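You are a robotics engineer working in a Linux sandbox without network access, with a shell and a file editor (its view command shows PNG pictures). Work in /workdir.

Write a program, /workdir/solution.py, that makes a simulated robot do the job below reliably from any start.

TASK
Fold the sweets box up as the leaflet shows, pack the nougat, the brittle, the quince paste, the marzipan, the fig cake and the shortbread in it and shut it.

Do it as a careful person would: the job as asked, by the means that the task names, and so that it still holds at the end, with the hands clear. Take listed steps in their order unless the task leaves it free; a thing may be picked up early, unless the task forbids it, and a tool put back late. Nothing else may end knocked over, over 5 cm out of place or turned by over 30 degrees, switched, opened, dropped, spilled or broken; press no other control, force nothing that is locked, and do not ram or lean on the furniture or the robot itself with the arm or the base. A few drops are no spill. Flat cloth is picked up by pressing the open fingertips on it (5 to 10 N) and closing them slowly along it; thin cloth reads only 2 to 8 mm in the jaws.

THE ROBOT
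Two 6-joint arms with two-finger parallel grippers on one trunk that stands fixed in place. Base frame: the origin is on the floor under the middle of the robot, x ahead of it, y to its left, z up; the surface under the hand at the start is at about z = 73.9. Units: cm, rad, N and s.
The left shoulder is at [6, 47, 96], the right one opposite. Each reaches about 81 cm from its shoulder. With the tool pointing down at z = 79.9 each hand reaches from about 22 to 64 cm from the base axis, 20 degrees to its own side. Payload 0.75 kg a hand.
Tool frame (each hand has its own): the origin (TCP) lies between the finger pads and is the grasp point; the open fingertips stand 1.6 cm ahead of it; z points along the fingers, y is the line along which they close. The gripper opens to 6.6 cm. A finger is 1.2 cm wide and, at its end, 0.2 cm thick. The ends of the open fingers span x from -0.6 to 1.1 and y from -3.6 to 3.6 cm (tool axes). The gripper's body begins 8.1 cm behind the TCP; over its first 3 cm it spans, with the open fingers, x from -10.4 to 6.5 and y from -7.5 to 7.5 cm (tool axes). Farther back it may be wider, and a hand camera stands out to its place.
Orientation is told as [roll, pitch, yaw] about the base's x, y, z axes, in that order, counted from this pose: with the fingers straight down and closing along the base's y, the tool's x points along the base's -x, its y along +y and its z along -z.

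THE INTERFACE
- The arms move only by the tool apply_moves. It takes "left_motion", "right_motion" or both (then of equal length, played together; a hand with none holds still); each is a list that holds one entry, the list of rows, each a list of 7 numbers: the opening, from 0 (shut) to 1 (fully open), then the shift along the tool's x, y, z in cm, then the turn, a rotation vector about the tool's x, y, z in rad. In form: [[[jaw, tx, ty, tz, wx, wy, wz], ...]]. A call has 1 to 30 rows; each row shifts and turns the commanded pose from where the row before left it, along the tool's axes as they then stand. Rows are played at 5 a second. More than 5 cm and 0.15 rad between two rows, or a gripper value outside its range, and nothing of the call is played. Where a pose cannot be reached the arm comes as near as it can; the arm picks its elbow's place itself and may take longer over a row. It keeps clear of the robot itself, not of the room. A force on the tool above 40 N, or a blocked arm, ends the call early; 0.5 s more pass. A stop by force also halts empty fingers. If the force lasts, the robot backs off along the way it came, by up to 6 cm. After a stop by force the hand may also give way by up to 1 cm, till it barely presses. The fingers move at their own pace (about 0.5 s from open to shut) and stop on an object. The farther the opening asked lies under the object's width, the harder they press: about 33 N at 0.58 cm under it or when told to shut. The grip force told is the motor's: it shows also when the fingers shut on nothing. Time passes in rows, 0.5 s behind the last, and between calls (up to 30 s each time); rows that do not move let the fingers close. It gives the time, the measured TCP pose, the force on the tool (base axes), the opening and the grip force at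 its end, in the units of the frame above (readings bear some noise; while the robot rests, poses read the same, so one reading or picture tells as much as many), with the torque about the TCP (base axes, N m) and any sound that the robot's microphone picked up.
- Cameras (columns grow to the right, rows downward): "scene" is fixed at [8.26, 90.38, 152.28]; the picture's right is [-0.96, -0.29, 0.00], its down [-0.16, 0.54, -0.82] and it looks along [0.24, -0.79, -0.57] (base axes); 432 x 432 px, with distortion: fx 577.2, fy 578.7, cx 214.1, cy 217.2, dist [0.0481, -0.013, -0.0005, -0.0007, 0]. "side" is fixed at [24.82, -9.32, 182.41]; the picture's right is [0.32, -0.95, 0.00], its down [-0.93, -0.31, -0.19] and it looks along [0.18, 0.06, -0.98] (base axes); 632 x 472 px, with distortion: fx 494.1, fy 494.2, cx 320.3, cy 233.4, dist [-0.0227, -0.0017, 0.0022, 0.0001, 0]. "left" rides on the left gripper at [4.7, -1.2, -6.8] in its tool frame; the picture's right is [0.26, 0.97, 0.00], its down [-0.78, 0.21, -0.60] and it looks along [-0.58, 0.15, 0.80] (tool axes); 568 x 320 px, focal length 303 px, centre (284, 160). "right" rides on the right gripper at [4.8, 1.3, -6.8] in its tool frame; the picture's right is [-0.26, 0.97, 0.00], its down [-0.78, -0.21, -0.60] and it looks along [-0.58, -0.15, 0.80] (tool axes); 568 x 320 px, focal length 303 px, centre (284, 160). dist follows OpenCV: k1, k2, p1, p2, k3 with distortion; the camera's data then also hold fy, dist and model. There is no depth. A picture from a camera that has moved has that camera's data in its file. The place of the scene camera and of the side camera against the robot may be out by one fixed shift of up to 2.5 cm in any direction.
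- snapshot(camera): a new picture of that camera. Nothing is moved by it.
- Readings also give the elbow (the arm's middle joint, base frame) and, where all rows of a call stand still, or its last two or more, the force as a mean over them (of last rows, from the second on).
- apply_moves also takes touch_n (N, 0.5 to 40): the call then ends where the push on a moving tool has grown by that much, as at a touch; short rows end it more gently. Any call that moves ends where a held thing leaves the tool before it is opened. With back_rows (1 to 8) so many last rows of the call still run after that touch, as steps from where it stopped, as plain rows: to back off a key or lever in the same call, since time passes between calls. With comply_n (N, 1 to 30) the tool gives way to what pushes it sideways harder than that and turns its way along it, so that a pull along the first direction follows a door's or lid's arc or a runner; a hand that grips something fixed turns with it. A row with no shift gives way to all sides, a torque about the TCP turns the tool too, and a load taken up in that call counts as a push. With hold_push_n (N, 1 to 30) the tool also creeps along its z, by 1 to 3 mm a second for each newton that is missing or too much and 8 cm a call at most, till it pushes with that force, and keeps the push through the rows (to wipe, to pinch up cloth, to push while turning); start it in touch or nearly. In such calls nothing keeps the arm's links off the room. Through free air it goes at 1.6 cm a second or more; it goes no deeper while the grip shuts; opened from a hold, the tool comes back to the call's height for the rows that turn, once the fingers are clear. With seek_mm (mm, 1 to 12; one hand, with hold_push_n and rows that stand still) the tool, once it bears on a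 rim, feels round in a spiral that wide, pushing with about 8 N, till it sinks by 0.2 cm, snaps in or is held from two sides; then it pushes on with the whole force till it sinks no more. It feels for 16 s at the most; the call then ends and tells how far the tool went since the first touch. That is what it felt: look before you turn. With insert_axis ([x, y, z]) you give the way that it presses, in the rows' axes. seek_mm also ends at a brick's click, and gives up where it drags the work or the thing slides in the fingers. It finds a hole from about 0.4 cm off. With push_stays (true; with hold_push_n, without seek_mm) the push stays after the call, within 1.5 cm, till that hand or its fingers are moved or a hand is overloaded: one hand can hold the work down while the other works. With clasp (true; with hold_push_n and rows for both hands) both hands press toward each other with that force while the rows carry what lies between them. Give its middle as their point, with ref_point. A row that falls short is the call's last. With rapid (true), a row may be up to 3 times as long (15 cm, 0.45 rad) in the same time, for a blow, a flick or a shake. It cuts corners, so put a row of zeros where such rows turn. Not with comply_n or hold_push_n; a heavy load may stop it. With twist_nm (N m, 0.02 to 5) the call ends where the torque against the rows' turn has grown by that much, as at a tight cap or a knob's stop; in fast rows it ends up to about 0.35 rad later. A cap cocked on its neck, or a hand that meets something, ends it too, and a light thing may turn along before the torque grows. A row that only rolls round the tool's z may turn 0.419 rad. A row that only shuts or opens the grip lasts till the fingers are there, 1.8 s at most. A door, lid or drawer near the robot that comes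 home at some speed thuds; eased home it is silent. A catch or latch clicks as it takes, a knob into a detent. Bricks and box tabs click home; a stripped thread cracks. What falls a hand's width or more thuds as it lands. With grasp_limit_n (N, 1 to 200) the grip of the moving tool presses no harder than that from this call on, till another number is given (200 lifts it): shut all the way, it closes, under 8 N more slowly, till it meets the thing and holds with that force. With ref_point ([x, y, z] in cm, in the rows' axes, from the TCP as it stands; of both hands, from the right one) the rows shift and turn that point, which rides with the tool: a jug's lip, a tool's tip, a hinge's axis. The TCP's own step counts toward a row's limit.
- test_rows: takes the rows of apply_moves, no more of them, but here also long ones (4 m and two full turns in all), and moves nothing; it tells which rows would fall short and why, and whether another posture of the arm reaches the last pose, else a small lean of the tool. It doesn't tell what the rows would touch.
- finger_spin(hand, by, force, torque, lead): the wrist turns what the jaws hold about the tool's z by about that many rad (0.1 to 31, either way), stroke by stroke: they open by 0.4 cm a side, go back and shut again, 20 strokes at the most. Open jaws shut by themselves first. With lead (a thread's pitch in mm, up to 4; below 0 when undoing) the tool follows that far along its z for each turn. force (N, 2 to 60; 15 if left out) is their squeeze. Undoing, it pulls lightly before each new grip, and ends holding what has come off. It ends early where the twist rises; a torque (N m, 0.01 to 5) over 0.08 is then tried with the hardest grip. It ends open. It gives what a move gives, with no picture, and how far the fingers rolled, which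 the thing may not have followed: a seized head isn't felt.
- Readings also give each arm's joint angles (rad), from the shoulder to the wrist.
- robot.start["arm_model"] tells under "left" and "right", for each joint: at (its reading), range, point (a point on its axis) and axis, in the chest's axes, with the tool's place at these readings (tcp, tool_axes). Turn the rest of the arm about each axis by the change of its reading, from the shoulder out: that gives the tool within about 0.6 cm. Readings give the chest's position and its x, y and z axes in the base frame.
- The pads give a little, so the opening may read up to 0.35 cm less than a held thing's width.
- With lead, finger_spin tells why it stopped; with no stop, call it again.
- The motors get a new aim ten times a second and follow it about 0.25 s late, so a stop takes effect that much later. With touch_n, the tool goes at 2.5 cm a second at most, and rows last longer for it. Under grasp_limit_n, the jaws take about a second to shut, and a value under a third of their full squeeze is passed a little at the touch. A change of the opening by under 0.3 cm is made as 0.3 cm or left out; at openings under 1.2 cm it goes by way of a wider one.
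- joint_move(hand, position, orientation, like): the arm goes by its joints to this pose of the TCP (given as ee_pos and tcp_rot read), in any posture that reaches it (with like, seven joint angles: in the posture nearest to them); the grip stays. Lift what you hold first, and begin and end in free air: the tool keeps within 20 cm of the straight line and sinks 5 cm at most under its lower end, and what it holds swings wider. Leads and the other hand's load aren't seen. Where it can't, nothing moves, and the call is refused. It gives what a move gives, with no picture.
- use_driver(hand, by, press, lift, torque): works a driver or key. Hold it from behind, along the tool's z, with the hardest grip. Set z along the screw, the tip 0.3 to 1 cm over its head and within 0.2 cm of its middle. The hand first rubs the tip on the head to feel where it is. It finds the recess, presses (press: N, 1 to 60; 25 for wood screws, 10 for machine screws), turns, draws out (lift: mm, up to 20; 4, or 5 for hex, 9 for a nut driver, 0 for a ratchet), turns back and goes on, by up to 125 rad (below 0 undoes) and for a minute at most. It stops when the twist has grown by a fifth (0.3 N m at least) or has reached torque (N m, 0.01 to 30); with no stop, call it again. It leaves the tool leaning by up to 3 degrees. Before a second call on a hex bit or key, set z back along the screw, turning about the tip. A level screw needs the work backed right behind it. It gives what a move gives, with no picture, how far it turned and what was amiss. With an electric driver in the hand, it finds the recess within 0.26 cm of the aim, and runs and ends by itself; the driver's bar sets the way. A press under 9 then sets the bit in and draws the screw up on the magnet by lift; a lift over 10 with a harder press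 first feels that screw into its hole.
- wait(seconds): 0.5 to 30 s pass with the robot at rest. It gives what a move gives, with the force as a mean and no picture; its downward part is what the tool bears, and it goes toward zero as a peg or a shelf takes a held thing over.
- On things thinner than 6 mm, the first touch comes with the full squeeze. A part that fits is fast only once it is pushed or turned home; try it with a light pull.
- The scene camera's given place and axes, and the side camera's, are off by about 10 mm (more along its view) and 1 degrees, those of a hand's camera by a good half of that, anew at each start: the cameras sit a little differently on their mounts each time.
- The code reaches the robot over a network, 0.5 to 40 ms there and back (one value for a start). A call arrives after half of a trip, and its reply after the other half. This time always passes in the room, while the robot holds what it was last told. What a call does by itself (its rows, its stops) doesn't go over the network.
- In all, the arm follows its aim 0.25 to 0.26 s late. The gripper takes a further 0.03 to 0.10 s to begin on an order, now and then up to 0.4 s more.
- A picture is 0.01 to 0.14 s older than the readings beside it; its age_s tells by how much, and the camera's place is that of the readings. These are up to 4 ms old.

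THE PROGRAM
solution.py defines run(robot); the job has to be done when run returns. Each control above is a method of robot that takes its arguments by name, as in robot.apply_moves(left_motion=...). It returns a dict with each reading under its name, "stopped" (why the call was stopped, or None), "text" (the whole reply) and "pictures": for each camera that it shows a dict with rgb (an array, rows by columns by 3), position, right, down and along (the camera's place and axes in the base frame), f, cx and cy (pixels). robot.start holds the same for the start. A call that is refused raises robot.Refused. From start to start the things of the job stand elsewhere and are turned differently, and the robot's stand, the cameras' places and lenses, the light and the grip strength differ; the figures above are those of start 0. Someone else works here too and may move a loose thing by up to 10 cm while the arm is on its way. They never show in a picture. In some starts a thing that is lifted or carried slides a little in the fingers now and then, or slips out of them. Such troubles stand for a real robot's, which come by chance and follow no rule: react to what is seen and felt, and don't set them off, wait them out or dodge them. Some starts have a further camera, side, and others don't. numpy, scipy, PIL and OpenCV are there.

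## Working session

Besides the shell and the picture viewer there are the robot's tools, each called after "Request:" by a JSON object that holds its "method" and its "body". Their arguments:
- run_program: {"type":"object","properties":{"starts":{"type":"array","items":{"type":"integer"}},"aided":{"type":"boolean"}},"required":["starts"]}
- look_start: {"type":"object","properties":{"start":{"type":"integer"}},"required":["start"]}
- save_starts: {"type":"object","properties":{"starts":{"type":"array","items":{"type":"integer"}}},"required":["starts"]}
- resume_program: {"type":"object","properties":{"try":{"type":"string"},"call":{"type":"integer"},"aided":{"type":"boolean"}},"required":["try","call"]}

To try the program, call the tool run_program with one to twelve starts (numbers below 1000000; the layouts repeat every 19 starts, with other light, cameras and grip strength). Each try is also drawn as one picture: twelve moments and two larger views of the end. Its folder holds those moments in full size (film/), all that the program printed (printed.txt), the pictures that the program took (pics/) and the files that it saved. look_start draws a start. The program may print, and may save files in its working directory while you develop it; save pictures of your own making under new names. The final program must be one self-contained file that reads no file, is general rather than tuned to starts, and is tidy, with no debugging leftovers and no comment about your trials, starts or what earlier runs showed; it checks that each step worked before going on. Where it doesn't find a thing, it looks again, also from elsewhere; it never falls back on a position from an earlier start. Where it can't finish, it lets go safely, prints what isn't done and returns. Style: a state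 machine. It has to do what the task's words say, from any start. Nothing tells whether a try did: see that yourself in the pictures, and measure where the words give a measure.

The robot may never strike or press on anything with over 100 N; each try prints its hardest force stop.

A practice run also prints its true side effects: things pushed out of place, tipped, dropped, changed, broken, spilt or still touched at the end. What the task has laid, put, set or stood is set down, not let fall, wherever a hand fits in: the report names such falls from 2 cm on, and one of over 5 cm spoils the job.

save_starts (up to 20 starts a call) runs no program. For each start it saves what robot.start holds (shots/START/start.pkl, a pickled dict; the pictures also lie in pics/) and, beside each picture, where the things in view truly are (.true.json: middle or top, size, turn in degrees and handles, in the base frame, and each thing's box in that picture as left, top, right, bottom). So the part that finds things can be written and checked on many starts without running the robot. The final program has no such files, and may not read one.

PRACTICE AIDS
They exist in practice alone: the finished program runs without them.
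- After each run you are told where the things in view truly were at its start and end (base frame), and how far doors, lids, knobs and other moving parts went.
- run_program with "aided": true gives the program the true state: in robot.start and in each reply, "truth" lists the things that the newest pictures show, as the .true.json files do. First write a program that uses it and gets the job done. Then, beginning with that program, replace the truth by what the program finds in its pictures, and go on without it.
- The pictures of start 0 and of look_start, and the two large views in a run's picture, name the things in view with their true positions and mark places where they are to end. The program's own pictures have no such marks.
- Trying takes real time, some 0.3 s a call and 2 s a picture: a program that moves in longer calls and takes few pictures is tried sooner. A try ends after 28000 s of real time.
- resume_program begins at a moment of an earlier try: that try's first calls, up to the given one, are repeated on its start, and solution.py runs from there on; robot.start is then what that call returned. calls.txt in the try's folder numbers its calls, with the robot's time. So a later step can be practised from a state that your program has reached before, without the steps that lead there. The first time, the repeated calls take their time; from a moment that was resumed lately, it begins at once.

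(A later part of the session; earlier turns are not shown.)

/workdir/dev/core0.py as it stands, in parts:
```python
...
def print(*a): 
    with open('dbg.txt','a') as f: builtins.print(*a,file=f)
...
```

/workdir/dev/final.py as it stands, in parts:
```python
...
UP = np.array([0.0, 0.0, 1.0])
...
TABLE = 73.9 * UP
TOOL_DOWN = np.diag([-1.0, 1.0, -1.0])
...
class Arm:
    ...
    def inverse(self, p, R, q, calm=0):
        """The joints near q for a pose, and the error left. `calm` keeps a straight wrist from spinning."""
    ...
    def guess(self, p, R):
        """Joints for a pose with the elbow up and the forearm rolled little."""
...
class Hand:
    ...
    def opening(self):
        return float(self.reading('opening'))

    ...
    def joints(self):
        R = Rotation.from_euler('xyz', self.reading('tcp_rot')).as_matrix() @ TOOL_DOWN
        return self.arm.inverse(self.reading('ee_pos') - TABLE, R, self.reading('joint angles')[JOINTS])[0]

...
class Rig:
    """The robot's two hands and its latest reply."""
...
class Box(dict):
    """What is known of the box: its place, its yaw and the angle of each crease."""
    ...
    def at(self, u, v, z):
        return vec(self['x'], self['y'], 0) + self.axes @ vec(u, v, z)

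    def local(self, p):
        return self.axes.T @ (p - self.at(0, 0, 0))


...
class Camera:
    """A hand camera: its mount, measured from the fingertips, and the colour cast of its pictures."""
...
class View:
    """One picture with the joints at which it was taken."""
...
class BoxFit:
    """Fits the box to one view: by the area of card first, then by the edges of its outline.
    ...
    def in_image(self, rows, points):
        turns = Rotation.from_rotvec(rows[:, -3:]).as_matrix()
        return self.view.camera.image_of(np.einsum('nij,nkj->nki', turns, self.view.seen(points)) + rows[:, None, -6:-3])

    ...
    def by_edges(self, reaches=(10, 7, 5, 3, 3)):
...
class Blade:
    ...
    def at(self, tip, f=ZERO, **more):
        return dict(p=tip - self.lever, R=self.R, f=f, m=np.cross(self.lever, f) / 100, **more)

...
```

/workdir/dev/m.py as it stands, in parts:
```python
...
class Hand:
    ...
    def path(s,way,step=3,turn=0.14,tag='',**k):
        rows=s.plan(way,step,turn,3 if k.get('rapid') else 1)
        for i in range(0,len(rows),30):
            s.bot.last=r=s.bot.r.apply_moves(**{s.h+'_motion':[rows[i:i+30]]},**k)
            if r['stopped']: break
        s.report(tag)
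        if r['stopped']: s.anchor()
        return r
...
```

```bash
cd /workdir; awk '/=== \(.roll_in/{f=1} f{print} /=== \(.bring/{if(f)exit}' runs/100_start16/dbg.txt | cut -c1-170 | head -70
```

```text
=== ('roll_in',) call 286 sim 455 real 1170 at 18:34:28 pics 41
287 456s hover.rise r[-11.9  12.6  26. ]e[-0.1 -0.  -0.2] F[3 9 2] j0.0 
288 458s jump.swing r[-2.  -2.4 18.4] F[4 4 0] j0.0 
289 460s hold_floor.hover r[-1.8 -2.5  4.8]e[0.2 0.  0.3] F[1 0 3] j0.0 
290 461s hover.trim r[-1.9 -2.4  4.5]e[ 0.1  0.1 -0. ] F[1 1 2] j0.0 
291 461s hover.trim r[-2.1 -2.5  4.5]e[-0.1 -0.  -0.1] F[-4 -2  2] j0.0 
292 463s roll_in.hold_floor r[-2.1 -2.5  0.6]e[-0.1 -0.   0.1] F[ 0  0 15] j0.0 
293 464s roll_in.hold_floor r[-2.1 -2.5  0.6]e[-0.1 -0.   0. ] F[-1  2 18] j0.0 
294 465s jump.swing l[-4.8 13.9 12. ] F[-2  4  2] j6.6 
295 466s fork.hover l[-4.6 13.9  3.8]e[-0.1 -0.  -0. ] F[-2  3  3] j6.6 
296 467s hover.trim l[-4.5 13.8  4. ]e[ 0.  -0.2  0.1] F[ 0 -2  2] j6.6 
297 468s hover.trim l[-4.5 13.9  3.9]e[-0.  -0.1  0. ] F[ 2 -4 -3] j6.6 
298 474s roll_in.fork l[-4.6  8.8  5.2]e[-0.1 -0.   0.2] F[-3  6  9] j3.63 
299 475s roll_in.fork l[-4.5  8.9  5.3]e[-0.   0.2  0. ] F[-2  2 13] j3.7 
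300 476s roll_in.fork l[-4.5  8.9  5.2]e[-0.   0.2 -0. ] F[-2  3 16] j3.66 
301 477s roll_in.fork l[-4.5  9.   4.8]e[-0.   0.3 -0.1] F[-3  5 18] j3.63 
302 478s roll_in.fork l[-4.5  9.1  4.5]e[-0.   0.2 -0. ] F[ 1 -4 22] j3.63 
303 479s roll_in.fork l[-4.5  9.   4.1]e[-0.   0.1 -0. ] F[ 3 -6 20] j3.33 
304 480s roll_in.fork l[-4.5  9.1  3.8]e[ 0.   0.1 -0.1] F[ 2 -6 19] j3.37 
305 482s roll_in.fork l[-4.5  9.1  3.3]e[-0.  -0.  -0.2] F[ 3 -9 17] j2.97 
306 483s roll_in.fork l[-4.6  9.2  2.8]e[-0.1 -0.1 -0.2] F[  4 -11  15] j2.77 
307 484s roll_in.fork l[-4.8  9.4  1.7]e[-0.3  0.1 -0.8] F[  4 -13  13] j2.81 
308 485s roll_in.fork l[-5.1  9.9  0.3]e[-0.6  0.7 -1.1] F[ 0 -4 19] j2.67 
309 488s roll_in.fork l[-5.1  9.8  0.4]e[-0.6 -0.  -0.6] F[  2 -10  -4] j0.82 
310 490s roll_in.seat_tabs r[ 3.6 -2.7  8.2]e[-0.4 -0.2 -0.3] F[ 0  0 -3] j0.0 
311 493s roll_in.seat_tabs r[ 7.9 11.2  6.7]e[-0.4 -0.1 -0.5] F[-6 -3  2] j0.0 
312 494s seat_tabs.trim r[ 8.2 11.3  6.8]e[-0.1 -0.  -0.4] F[ 1  0 -2] j0.0 
313 495s seat_tabs.trim r[ 8.2 11.3  7. ]e[-0.1  0.  -0.1] F[ 1  0 -3] j0.0 
314 497s seat_tabs.press r[ 8.4 10.9  5.4]e[ 0.2 -0.4 -0.1] F[ 2  6 23] j0.0 
315 498s seat_tabs.bear r[ 8.4 10.9  5.3]e[ 0.1 -0.4 -0.1] F[ 3  9 28] j0.0 
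316 499s roll_in.seat_tabs l[-4.8 10.1  0.4]e[-0.3  0.2 -0.6] F[ 0 -3 -6] j0.86 
317 500s roll_in.seat_tabs l[-4.8 10.1  0.4]e[-0.3  0.2 -0.6] F[ 2 -5 -6] j0.86 
318 501s roll_in.seat_tabs l[-4.8 10.1  0.4]e[-0.3  0.2 -0.6] F[ 1 -5 -6] j0.89 
319 502s seat_tabs.bear r[ 8.4 10.8  5.2]e[ 0.1 -0.5 -0.2] F[ 6 11 30] j0.0 
320 503s roll_in.seat_tabs l[-4.8 10.1  0.4]e[-0.3  0.2 -0.6] F[ 2 -6 -7] j0.89 
321 505s roll_in.seat_tabs l[-4.8 10.1  0.4]e[-0.3  0.2 -0.6] F[ 0 -2 -7] j0.82 
322 506s roll_in.seat_tabs l[-4.8 10.1  0.4]e[-0.3  0.2 -0.6] F[ 0 -3 -6] j0.86 
323 507s roll_in.seat_tabs l[-4.8 10.1  0.4]e[-0.3  0.2 -0.6] F[ 0 -3 -6] j0.86 
324 508s roll_in.seat_tabs l[-4.8 10.1  0.4]e[-0.3  0.2 -0.6] F[ 0 -1 -6] j0.89 
325 509s roll_in.seat_tabs l[-4.8 10.1  0.4]e[-0.3  0.2 -0.6] F[ 0 -2 -6] j0.89 
326 511s roll_in.seat_tabs l[-4.8 10.1  0.4]e[-0.3  0.2 -0.6] F[-2 -2 -6] j0.82 
327 513s roll_in.seat_tabs r[ 8.3  3.2 19.7]e[ 0.  -0.1  0.3] F[ 6  3 -2] j0.0 
328 515s roll_in.release l[-4.7 10.1  8.4]e[-0.2  0.3 -0.6] F[ 0  0 -3] j4.52 
329 517s _run_code.roll_in l[-4.6 25.9 13.1]e[0.1 0.1 0.1] F[ 4 -5 -1] j4.52 
330 518s picture.rise r[ 8.2  3.1 23.4]e[-0.1 -0.1  0.1] F[ 0  0 -3] j6.57 
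331 520s jump.swing r[-11.6  12.3  25.9] F[-1 -1 -4] j6.57 
   fit 332 q0.84 n256 d0.3 x=34.1 y=-13.4 y=-2.7 fw=83.8 | TRUE [33.8, -13.5] -2.0 t0 fw=90 wt=73 iw=106 ns=88 nfe=90 nbe=92 fs=88 ffe=90
=== ('click',) call 332 sim 520 real 1360 at 18:37:38 pics 42
333 522s hover.rise l[-5.7 25.5 13.1]e[-0.   0.2  0.1] F[ 1 -2 -2] j0.0 
334 524s jump.swing l[-0.8  8.8  8.9] F[0 0 2] j0.0 
335 525s hover.hover l[-0.9  8.9  7.3]e[ 0.1  0.3 -0.1] F[-2  4  3] j0.0 
336 526s hover.trim l[-0.9  8.7  7.3]e[ 0.1  0.1 -0.1] F[-2  4  2] j0.0 
337 526s hover.trim l[-1.   8.6  7.4]e[-0.  -0.1 -0. ] F[-1  4  2] j0.0 
338 528s click.press l[-1.1  8.6  5.3]e[-0.1 -0.1 -0.1] F[-1  0 16] j0.0 
339 529s click.bear l[-1.1  8.6  5.2]e[-0.1 -0.  -0.2] F[ 2 -4 22] j0.0  heard: click, click
340 530s click.bear l[-1.1  8.6  5.2]e[-0.1  0.  -0.2] F[ 1 -4 27] j0.0 
341 532s _run_code.click l[-1.  12.3 10.5]e[-0.1 -0.3  0.1] F[ 1 -3 -4] j0.0 
342 533s _run_code.click l[-1.5 24.3 14.8]e[ 0.  -0.3  0.4] F[ 3 -3 -3] j0.0 
=== ('bring', 'lid') call 342 sim 533 real 1390 at 18:38:08 pics 42
```

```bash
cd /workdir; cat dev/pics.py; python3 - <<'E'
import pickle,glob,os
fs=sorted(glob.glob('runs/100_start16/snaps/*.pkl'),key=lambda f:int(os.path.basename(f)[:-4]))
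print([os.path.basename(f)[:-4] for f in fs])
d=pickle.load(open(fs[5],'rb'))
print(list(d['truth']))
print(d['truth']['inner wall'], d['truth'].get('sweets box'))
E
awk '/=== \(.raise_lid., .folded/{f=1} f{print}' runs/100_start16/dbg.txt | cut -c1-190 | head -40; awk '/=== \(.roll_in/{f=1} f{print}' runs/100_start0/dbg.txt | cut -c1-150 | grep -v "trim\|hover\|swing" | head -34
```

```text
"""python3 dev/pics.py run:call ... -> view/a.png"""
import sys,pickle,glob,cv2,numpy as np
ims=[]
for a in sys.argv[1:]:
    r,c=a.split(':'); d=glob.glob(f'/workdir/runs/{r}')[0]
    for k in c.split(','):
        im=pickle.load(open(f'{d}/snaps/{k}.pkl','rb'))['pic']['rgb'].copy(); cv2.putText(im,f'{r}:{k}',(4,14),0,.5,(255,0,0),1); ims.append(im)
while len(ims)%2: ims.append(ims[0]*0)
cv2.imwrite('/workdir/view/a.png',np.vstack([np.hstack(ims[i:i+2]) for i in range(0,len(ims),2)])[...,::-1])
['1', '2', '5', '7', '9', '11', '13', '17', '19', '21', '23', '25', '27', '31', '45', '60', '67', '81', '93', '106', '108', '110', '112', '120', '132', '134', '136', '149', '156', '172', '174', '185', '187', '200', '202', '210', '220', '233', '245', '272', '286', '332', '344', '356', '363', '374', '384', '396', '409', '423', '436', '449', '455', '462', '474', '480', '487', '499', '505', '511', '522']
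['sweets box', 'nougat', 'inside', 'brittle', 'quince paste', 'marzipan', 'fig cake', 'shortbread', 'lid flap', 'lid', 'right lid wing', 'left lid wing', 'back wall', 'right back ear', 'left back ear', 'right side']
=== ('raise_lid', 'folded') call 436 sim 708 real 1828 at 18:45:27 pics 51
437 709s hover.rise r[ -7.9 -31.7  22.9]e[-0.2  0.1  0.2] F[ 1  0 -1] j3.46 
438 710s jump.swing r[ -1.5 -34.4  11.3] F[1 0 3] j3.46 
439 711s pinch.hover r[ -1.5 -34.4   6.6]e[0.  0.1 0.1] F[1 0 2] j3.46 
440 712s hover.trim r[ -1.6 -34.5   6.4]e[-0.1  0.1 -0.1] F[-1  1  1] j3.46 
441 713s hover.trim r[ -1.6 -34.4   6.3]e[-0.1  0.1 -0.1] F[-4  1  1] j3.46 
442 716s raise_lid.pinch r[ -0.2 -34.5   2. ]e[-0.2 -0.1 -0.2] F[0 1 1] j0.17 
443 722s _run_code.raise_lid r[ -0.2 -10.7  24.8]e[-0.2 -0.2 -0.4] F[-4 -6 -2] j0.17 
444 723s _run_code.raise_lid r[ -0.2 -10.6  24.8]e[-0.2 -0.2 -0.4] F[-3 -4 -1] j0.17 
445 726s _run_code.raise_lid r[ -0.1 -30.2  13.9]e[-0.  -0.2 -0. ] F[1 0 3] j0.17 
446 728s raise_lid.release r[ -2.2 -27.2  18.6]e[-0.1 -0.2 -0.1] F[ 0  0 -3] j3.46 
447 729s picture.rise r[ -2.4 -27.2  24. ]e[-0.2 -0.3 -0.1] F[ 0  0 -3] j6.57 
448 731s jump.swing r[ -9.4 -33.6  26.2] F[ 0  0 -3] j6.57 
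   fit 449 q0.88 n297 d2.1 x=32.6 y=-14.4 y=13.8 bw=8.3 l=-11.1 | TRUE [32.5, -14.5] 14.0 t0 fw=90 wt=81 iw=98 ns=89 nfe=90 fs=89 ffe=90 fbe=91
!!! raise_lid folded: the lid has not stayed up
450 733s jump.swing r[ -7.7 -32.8  23.9] F[-3  0 -1] j6.57 
451 736s let_go.unhold l[ 3.1 13.1 10.4]e[ 0.  -0.3 -0. ] F[ 4 -5 -2] j0.0 
452 737s let_go.rise l[ 3.1 13.3 19.9]e[-0.  -0.  -0.1] F[ 0 -1 -3] j0.0 
453 738s jump.swing l[11.8 48.9 20.5] F[ 4 -2  0] j0.0 
=== ('raise_lid', 'folded') call 453 sim 738 real 1890 at 18:46:28 pics 52
454 740s jump.swing r[ -8.1 -32.2  22.9] F[4 1 1] j6.57 
   fit 455 q0.92 n309 d2.1 x=32.6 y=-14.5 y=13.5 bw=9.0 l=-10.7 | TRUE [32.5, -14.6] 14.0 t0 bw=7 l=-7 f=91 ns=89 nbe=92 nw=93 fbe=91 fw=93
456 742s jump.swing l[-0.3  1.9 11.9] F[-3  8  0] j0.0 
457 744s hover.hover l[-0.1  1.7  2.9]e[-0.1 -0.2 -0. ] F[0 1 2] j0.0 
458 744s hover.trim l[-0.1  2.   2.7]e[-0.1  0.1 -0.2] F[ 1 -2 -1] j0.0 
459 745s hover.trim l[-0.   1.8  2.8]e[-0.  -0.  -0.1] F[ 1 -4 -1] j0.0 
460 747s hold_down.press l[0.1 1.9 0.4]e[ 0.  0. -0.] F[ 2 -5 13] j0.0 
461 748s jump.swing r[ -8.2 -32.1  22.8] F[5 0 1] j6.57 
   fit 462 q0.90 n275 d1.7 x=32.6 y=-14.5 y=13.5 bw=9.4 l=-11.5 | TRUE [32.5, -14.5] 14.0 t0 fw=90 wt=81 iw=98 ns=89 nfe=90 fs=89 ffe=90 fbe=91
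463 749s hover.rise r[ -8.2 -32.1  22.8]e[-0.1 -0.1  0.2] F[3 0 0] j3.46 
464 751s jump.swing r[ -1.5 -34.5  11.1] F[1 0 2] j3.46 
465 752s pinch.hover r[ -1.6 -34.7   6.8]e[ 0.  -0.2 -0. ] F[ 0 -1  3] j3.46 
466 752s hover.trim r[ -1.5 -34.5   6.9]e[0.1 0.  0.1] F[ 4  0 -2] j3.46 
467 753s hover.trim r[ -1.7 -34.4   6.7]e[-0.2  0.  -0.1] F[0 0 1] j3.46 
468 756s raise_lid.pinch r[ -0.4 -34.4   2.2]e[-0.4 -0.1 -0.3] F[ 0 -1  0] j0.17 
469 763s _run_code.raise_lid r[ -0.4 -10.6  24.7]e[-0.3 -0.2 -0.5] F[-4 -6 -2] j0.17 
470 766s _run_code.raise_lid r[ -0.2 -30.1  13.8]e[-0.1 -0.2 -0.1] F[ 2 -1  3] j0.17 
471 767s raise_lid.release r[ -2.2 -27.   18.5]e[-0.1 -0.1 -0.2] F[ 0  0 -3] j3.46 
472 768s picture.rise r[ -2.3 -26.9  23.9]e[-0.3 -0.  -0.2] F[ 0  0 -3] j6.57 
473 770s jump.swing r[ -9.4 -33.3  26.1] F[ 0  0 -2] j6.57 
=== ('roll_in',) call 280 sim 447 real 1153 at 18:34:11 pics 40
285 454s roll_in.hold_floor r[-2.1 -2.5  0.6]e[-0.1  0.   0.1] F[ 0 -1 15] j0.0 
286 455s roll_in.hold_floor r[-2.1 -2.5  0.6]e[-0.1  0.   0.1] F[ 0  0 16] j0.0 
291 464s roll_in.fork l[-4.8  8.8  5. ]e[-0.3 -0.  -0. ] F[-3  7 13] j3.65 
292 466s roll_in.fork l[-4.7  8.9  5. ]e[-0.2  0.1  0. ] F[-5  6 20] j3.65 
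293 467s roll_in.fork l[-4.8  9.1  4.7]e[-0.3  0.3 -0.3] F[-3  5 13] j3.64 
294 468s roll_in.fork l[-4.7  9.   4.2]e[-0.2  0.2 -0.2] F[-6  7 20] j3.64 
295 469s roll_in.fork l[-4.7  9.   3.7]e[-0.2 -0.  -0.1] F[ 1 -5 23] j3.37 
296 471s roll_in.fork l[-4.7  9.1  3.2]e[-0.2 -0.1 -0.2] F[ 0 -6 20] j2.88 
297 472s roll_in.fork l[-4.7  9.1  2.6]e[-0.2 -0.2 -0.3] F[ 2 -9 19] j2.72 
298 473s roll_in.fork l[-4.9  9.3  1.3]e[-0.4  0.  -1. ] F[  3 -12  13] j2.74 
299 474s roll_in.fork l[-5.1  9.8  0.2]e[-0.6  0.5 -0.9] F[ 1 -2  2] j2.61 stopped in row 3 (left hand): the held thing left the tool; the commanded p
!!! roll_in: apply_moves ended early: stopped in row 3 (left hand): the held thing left the tool; the commanded pose is now the measured one
300 476s let_go.release r[-1.6 -4.   4.7]e[0.4 0.3 0.4] F[ 4  3 -4] j0.0 
301 478s let_go.rise r[-2.1 -4.3 24.5]e[-0.1  0.   0.5] F[ 0  1 -3] j0.0 
303 482s let_go.release l[-5.2  9.8  4.2]e[-0.1 -0.1 -0. ] F[ 0 -1 -4] j6.61 
304 483s let_go.rise l[-5.3  9.9 19.9]e[-0.1  0.  -0.1] F[-2  6 -2] j6.61 
=== ('roll_in',) call 305 sim 486 real 1286 at 18:36:24 pics 40
306 487s picture.rise r[ -0.9 -34.1  24.1]e[-0.2  0.2  0.1] F[4 0 1] j6.59 
   fit 308 q0.70 n190 d1.5 x=34.1 y=-13.4 y=-1.0 fw=45.1 iw=64.7 | TRUE [34.2, -13.0] -1.0 t0 fw=50 wt=21 iw=73 ns=80 nfe=83 nbe=92 fs=79 ffe=82
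314 496s roll_in.hold_floor r[-2.1 -2.6  0.7]e[-0.1 -0.1  0.1] F[-3 -3 15] j0.0 
315 497s roll_in.hold_floor r[-2.1 -2.6  0.6]e[-0.1 -0.1  0.1] F[-2  1 18] j0.0 
320 507s roll_in.fork l[-4.8  8.9  4.7]e[-0.3  0.  -0.4] F[-5  8 14] j3.74 
321 508s roll_in.fork l[-4.8  9.1  4.6]e[-0.3  0.3 -0.1] F[-7 10 23] j3.73 
322 510s roll_in.fork l[-4.7  9.2  3.9]e[-0.2  0.4 -0.6] F[-5  5 20] j3.74 
323 511s roll_in.fork l[-4.7  9.   3.3]e[-0.2 -0.1 -0.3] F[-4  2 20] j3.13 
324 513s roll_in.fork l[-4.7  9.2  2.4]e[-0.2 -0.1 -0.6] F[ 0 -7 20] j2.68 
325 514s roll_in.fork l[-4.8  9.4  2.2]e[-0.3  0.1  0.1] F[ 0 -1  1] j2.65 stopped in row 1 (left hand): the held thing left the tool; the commanded p
!!! roll_in: apply_moves ended early: stopped in row 1 (left hand): the held thing left the tool; the commanded pose is now the measured one
326 515s let_go.release r[-1.8 -4.2  4.7]e[0.3 0.2 0.5] F[ 4  3 -4] j0.0 
327 517s let_go.rise r[-2.1 -4.4 24.4]e[ 0.  -0.   0.4] F[ 1  0 -4] j0.0 
329 521s let_go.release l[-4.7  9.4  5.9]e[ 0.1 -0.1 -0.2] F[ 1 -2 -3] j6.61 
330 522s let_go.rise l[-4.8  9.4 19.8]e[ 0.1 -0.1 -0.2] F[-2  6 -2] j6.61 
=== ('roll_in',) call 331 sim 525 real 1392 at 18:38:10 pics 41Traceback (most recent call last):
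  File "<stdin>", line 6, in <module>
KeyError: 'inner wall'
```

```bash
cd /workdir; python3 dev/pics.py 100_start16:19,21,23,25; ls runs/100_start16/film | head -20
```

```text
00_0s.png
01_38s.png
02_71s.png
03_105s.png
04_153s.png
05_217s.png
06_274s.png
07_381s.png
08_525s.png
09_649s.png
10_763s.png
11_854s.png
```

View /workdir/view/a.png

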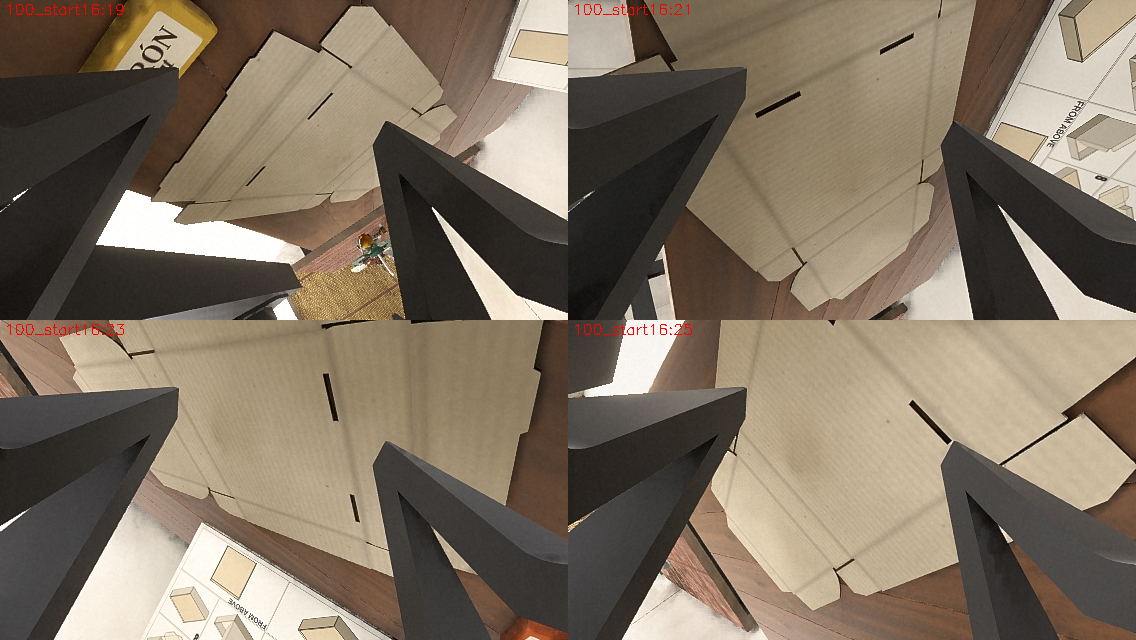

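```bash
cd /workdir; cat > dev/rect.py <<'E'
import sys,pickle,glob,os; sys.path.insert(0,'/workdir/dev')
from final import *
def load(run,state):
    d=pickle.load(open(f'/workdir/runs/{run}/states/{state}.pkl','rb'))
    class Rb: start=dict(d['reply'],arm_model=d['model'])
    rig=Rig(Rb); cams={}
    for h in (rig.left,rig.right):
        vars(h).update(d[h.name]); c=cams[h.name]=Camera.__new__(Camera); vars(c).update(d['cam'+h.name],hand=h)
    return d,rig,cams
def view(run,call,rig,cams):
    s=pickle.load(open(f'/workdir/runs/{run}/snaps/{call}.pkl','rb')); rig.reply.update(s['read']); h=getattr(rig,s['cam'])
    return View(cams[s['cam']],s['pic']['rgb'],h.joints(),h.opening()),s
E
python3 - <<'E'
import sys; sys.path.insert(0,'dev')
from rect import *
run='100_start16'; st=sorted(int(os.path.basename(f)[:-4]) for f in glob.glob(f'runs/{run}/states/*'))
d,rig,cams=load(run,st[1]); box=Box(**d['box']); ims=[]
for c in (21,23,25,27):
    v,s=view(run,c,rig,cams); fit=BoxFit(v,box,{},(0.3,0.01)).by_edges()
    u,w=np.meshgrid(np.arange(-11,11,0.04),np.arange(22,7,-0.04))
    P=box.at(0,0,0)+u[...,None]*box.U+w[...,None]*box.V+0.3*UP
    px=fit.in_image(fit.x[None],P.reshape(1,-1,3))[0].reshape(*u.shape,2).astype(np.float32)
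    im=cv2.remap(s['pic']['rgb'],px,None,cv2.INTER_CUBIC)
    g=im[...,1].astype(float)
    for uu in (-5,5,0):
        col=g[:,int((uu+11)/0.04)-15:int((uu+11)/0.04)+15].mean(1); vs=w[:,0]
        m=(vs<11)&(vs>8.5); mid=(col[m].max()+col[m].min())/2; dark=vs[m][col[m]<mid]
        m2=(vs>19.5); gr=np.abs(np.gradient(col))[m2]
        print(c,uu,'slot',dark.min().round(2),dark.max().round(2),'contrast',round(col[m].max()-col[m].min()),'edge',vs[m2][gr.argmax()].round(2),'eye',box.local(v.eye).round(1))
    for y in (10.15,15.05,15.65,20.37): cv2.line(im,(0,int((22-y)/0.04)),(40,int((22-y)/0.04)),(255,0,0),1)
    ims.append(im)
cv2.imwrite('view/a.png',np.vstack([np.hstack(ims[:2]),np.hstack(ims[2:])])[...,::-1])
E
```

```text
Traceback (most recent call last):
  File "<stdin>", line 16, in <module>
ValueError: zero-size array to reduction operation minimum which has no identity
```

View /workdir/view/a.png

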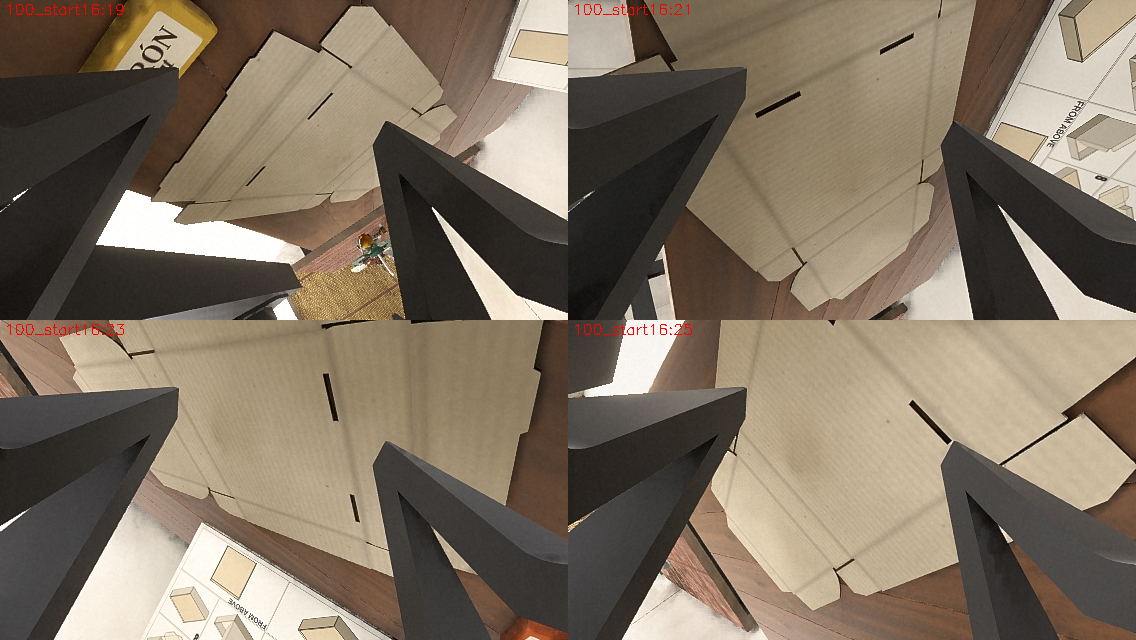

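```bash
cd /workdir; python3 - <<'E'
import sys; sys.path.insert(0,'dev')
from rect import *
run='100_start16'; st=sorted(int(os.path.basename(f)[:-4]) for f in glob.glob(f'runs/{run}/states/*'))
d,rig,cams=load(run,st[1]); box=Box(**d['box']); ims=[]
for c in (21,23,25,27):
    v,s=view(run,c,rig,cams); fit=BoxFit(v,box,{},(0.3,0.01)).by_edges()
    u,w=np.meshgrid(np.arange(-11,11,0.04),np.arange(22,7,-0.04))
    P=box.at(0,0,0)+u[...,None]*box.U+w[...,None]*box.V+0.3*UP
    px=fit.in_image(fit.x[None],P.reshape(1,-1,3))[0].reshape(*u.shape,2).astype(np.float32)
    im=cv2.remap(s['pic']['rgb'],px,None,cv2.INTER_CUBIC)
    g=im[...,1].astype(float)
    for uu in (-5,5,0):
        col=g[:,int((uu+11)/0.04)-15:int((uu+11)/0.04)+15].mean(1); vs=w[:,0]
        m=(vs<11)&(vs>8.5); mid=(col[m].max()+col[m].min())/2; dark=vs[m][col[m]<=mid]
        m2=(vs>19.5); gr=np.abs(np.gradient(col))[m2]
        print(c,uu,'slot',dark.min().round(2),dark.max().round(2),'contrast',round(col[m].max()-col[m].min()),'edge',vs[m2][gr.argmax()].round(2),'eye',box.local(v.eye).round(1))
    for y in (10.15,15.05,15.65,20.37): cv2.line(im,(0,int((22-y)/0.04)),(40,int((22-y)/0.04)),(255,0,0),1)
    ims.append(im)
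cv2.imwrite('view/a.png',np.vstack([np.hstack(ims[:2]),np.hstack(ims[2:])])[...,::-1])
E
```

```text
21 -5 slot 8.52 10.96 contrast 0 edge 22.0 eye [14.6 54.3 28.3]
21 5 slot 8.52 10.96 contrast 0 edge 22.0 eye [14.6 54.3 28.3]
21 0 slot 8.52 10.96 contrast 0 edge 22.0 eye [14.6 54.3 28.3]
23 -5 slot 8.52 10.96 contrast 0 edge 22.0 eye [14.6 54.3 28.3]
23 5 slot 8.52 10.96 contrast 0 edge 22.0 eye [14.6 54.3 28.3]
23 0 slot 8.52 10.96 contrast 0 edge 22.0 eye [14.6 54.3 28.3]
25 -5 slot 8.52 10.96 contrast 0 edge 22.0 eye [14.6 54.3 28.3]
25 5 slot 8.52 10.96 contrast 0 edge 22.0 eye [14.6 54.3 28.3]
25 0 slot 8.52 10.96 contrast 0 edge 22.0 eye [14.6 54.3 28.3]
27 -5 slot 8.52 10.96 contrast 0 edge 22.0 eye [14.6 54.3 28.3]
27 5 slot 8.52 10.96 contrast 0 edge 22.0 eye [14.6 54.3 28.3]
27 0 slot 8.52 10.96 contrast 0 edge 22.0 eye [14.6 54.3 28.3]
```

View /workdir/view/a.png

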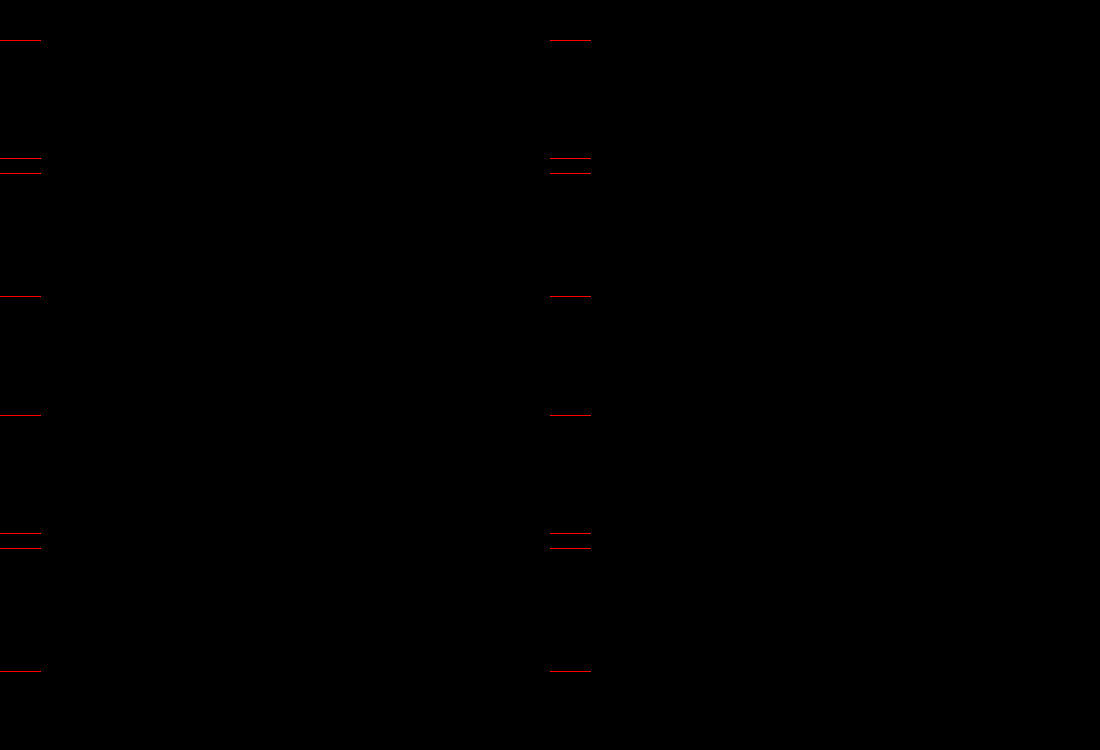

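```bash
cd /workdir; python3 - <<'E'
import re
s=open('dev/rect.py').read()
s=s[:s.index('def view')]+'''def view(run,call,rig,cams):
    s=pickle.load(open(f'/workdir/runs/{run}/snaps/{call}.pkl','rb')); h=getattr(rig,s['cam']); pic=s['pic']
    p0=pickle.load(open(f'/workdir/runs/{run}/snaps/{1 if h.name=="left" else 2}.pkl','rb'))['pic']
    st=pickle.load(open(f'/workdir/runs/{run}/states/0.pkl','rb'))['reply']
    A=lambda p:np.array([p['right'],p['down'],p['along']]).T
    R0=Rotation.from_euler('xyz',st[h.name+'_tcp_rot']).as_matrix()@TOOL_DOWN
    R=A(pic)@A(p0).T@R0; p=np.array(pic['position'])-R@R0.T@(np.array(p0['position'])-st[h.name+'_ee_pos'])-TABLE
    q=h.arm.inverse(p,R,h.arm.guess(p,R))[0]
    return View(cams[s['cam']],pic['rgb'],q,6.6),s
'''
open('dev/rect.py','w').write(s)
E
python3 - <<'E'
import sys; sys.path.insert(0,'dev')
from rect import *
run='100_start16'; st=sorted(int(os.path.basename(f)[:-4]) for f in glob.glob(f'runs/{run}/states/*'))
d,rig,cams=load(run,st[1]); box=Box(**d['box']); ims=[]
for c in (19,23,25,27):
    v,s=view(run,c,rig,cams); fit=BoxFit(v,box,{},(0.5,0.02)).by_edges()
    u,w=np.meshgrid(np.arange(-11,11,0.04),np.arange(22,7,-0.04))
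    P=box.at(0,0,0)+u[...,None]*box.U+w[...,None]*box.V+0.3*UP
    px=fit.in_image(fit.x[None],P.reshape(1,-1,3))[0].reshape(*u.shape,2).astype(np.float32)
    im=cv2.remap(s['pic']['rgb'],px,None,cv2.INTER_CUBIC)
    g=im[...,1].astype(float)
    for uu in (-5,5,0):
        col=g[:,int((uu+11)/0.04)-15:int((uu+11)/0.04)+15].mean(1); vs=w[:,0]
        m=(vs<11)&(vs>8.5); mid=(col[m].max()+col[m].min())/2; dark=vs[m][col[m]<=mid]
        m2=(vs>19.5); gr=np.abs(np.gradient(col))[m2]
        print(c,uu,'q',round(fit.quality,2),'slot',dark.min().round(2),dark.max().round(2),'contrast',round(col[m].max()-col[m].min()),'edge',vs[m2][gr.argmax()].round(2),'eye',box.local(v.eye).round(1))
    for y in (10.15,15.05,15.65,20.37): cv2.line(im,(0,int((22-y)/0.04)),(40,int((22-y)/0.04)),(255,0,0),1)
    ims.append(im)
cv2.imwrite('view/a.png',np.vstack([np.hstack(ims[:2]),np.hstack(ims[2:])])[...,::-1])
E
```

```text
19 -5 q 0.79 slot 9.24 9.56 contrast 149 edge 20.64 eye [12.8 35.4 15.9]
19 5 q 0.79 slot 9.24 9.6 contrast 184 edge 20.68 eye [12.8 35.4 15.9]
19 0 q 0.79 slot 9.8 10.4 contrast 22 edge 20.36 eye [12.8 35.4 15.9]
23 -5 q 0.88 slot 9.24 9.64 contrast 164 edge 20.68 eye [-14.7  21.1  17. ]
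23 5 q 0.88 slot 9.24 9.64 contrast 177 edge 21.0 eye [-14.7  21.1  17. ]
23 0 q 0.88 slot 9.8 10.4 contrast 22 edge 20.36 eye [-14.7  21.1  17. ]
25 -5 q 0.94 slot 8.88 10.96 contrast 104 edge 22.0 eye [ 6.9 20.7 17.6]
25 5 q 0.94 slot 9.28 9.68 contrast 199 edge 22.0 eye [ 6.9 20.7 17.6]
25 0 q 0.94 slot 9.84 10.52 contrast 23 edge 22.0 eye [ 6.9 20.7 17.6]
27 -5 q 0.74 slot 9.24 9.6 contrast 181 edge 22.0 eye [ 6.4 30.6 17.6]
27 5 q 0.74 slot 9.24 9.6 contrast 218 edge 20.68 eye [ 6.4 30.6 17.6]
27 0 q 0.74 slot 9.76 10.4 contrast 23 edge 20.36 eye [ 6.4 30.6 17.6]
```

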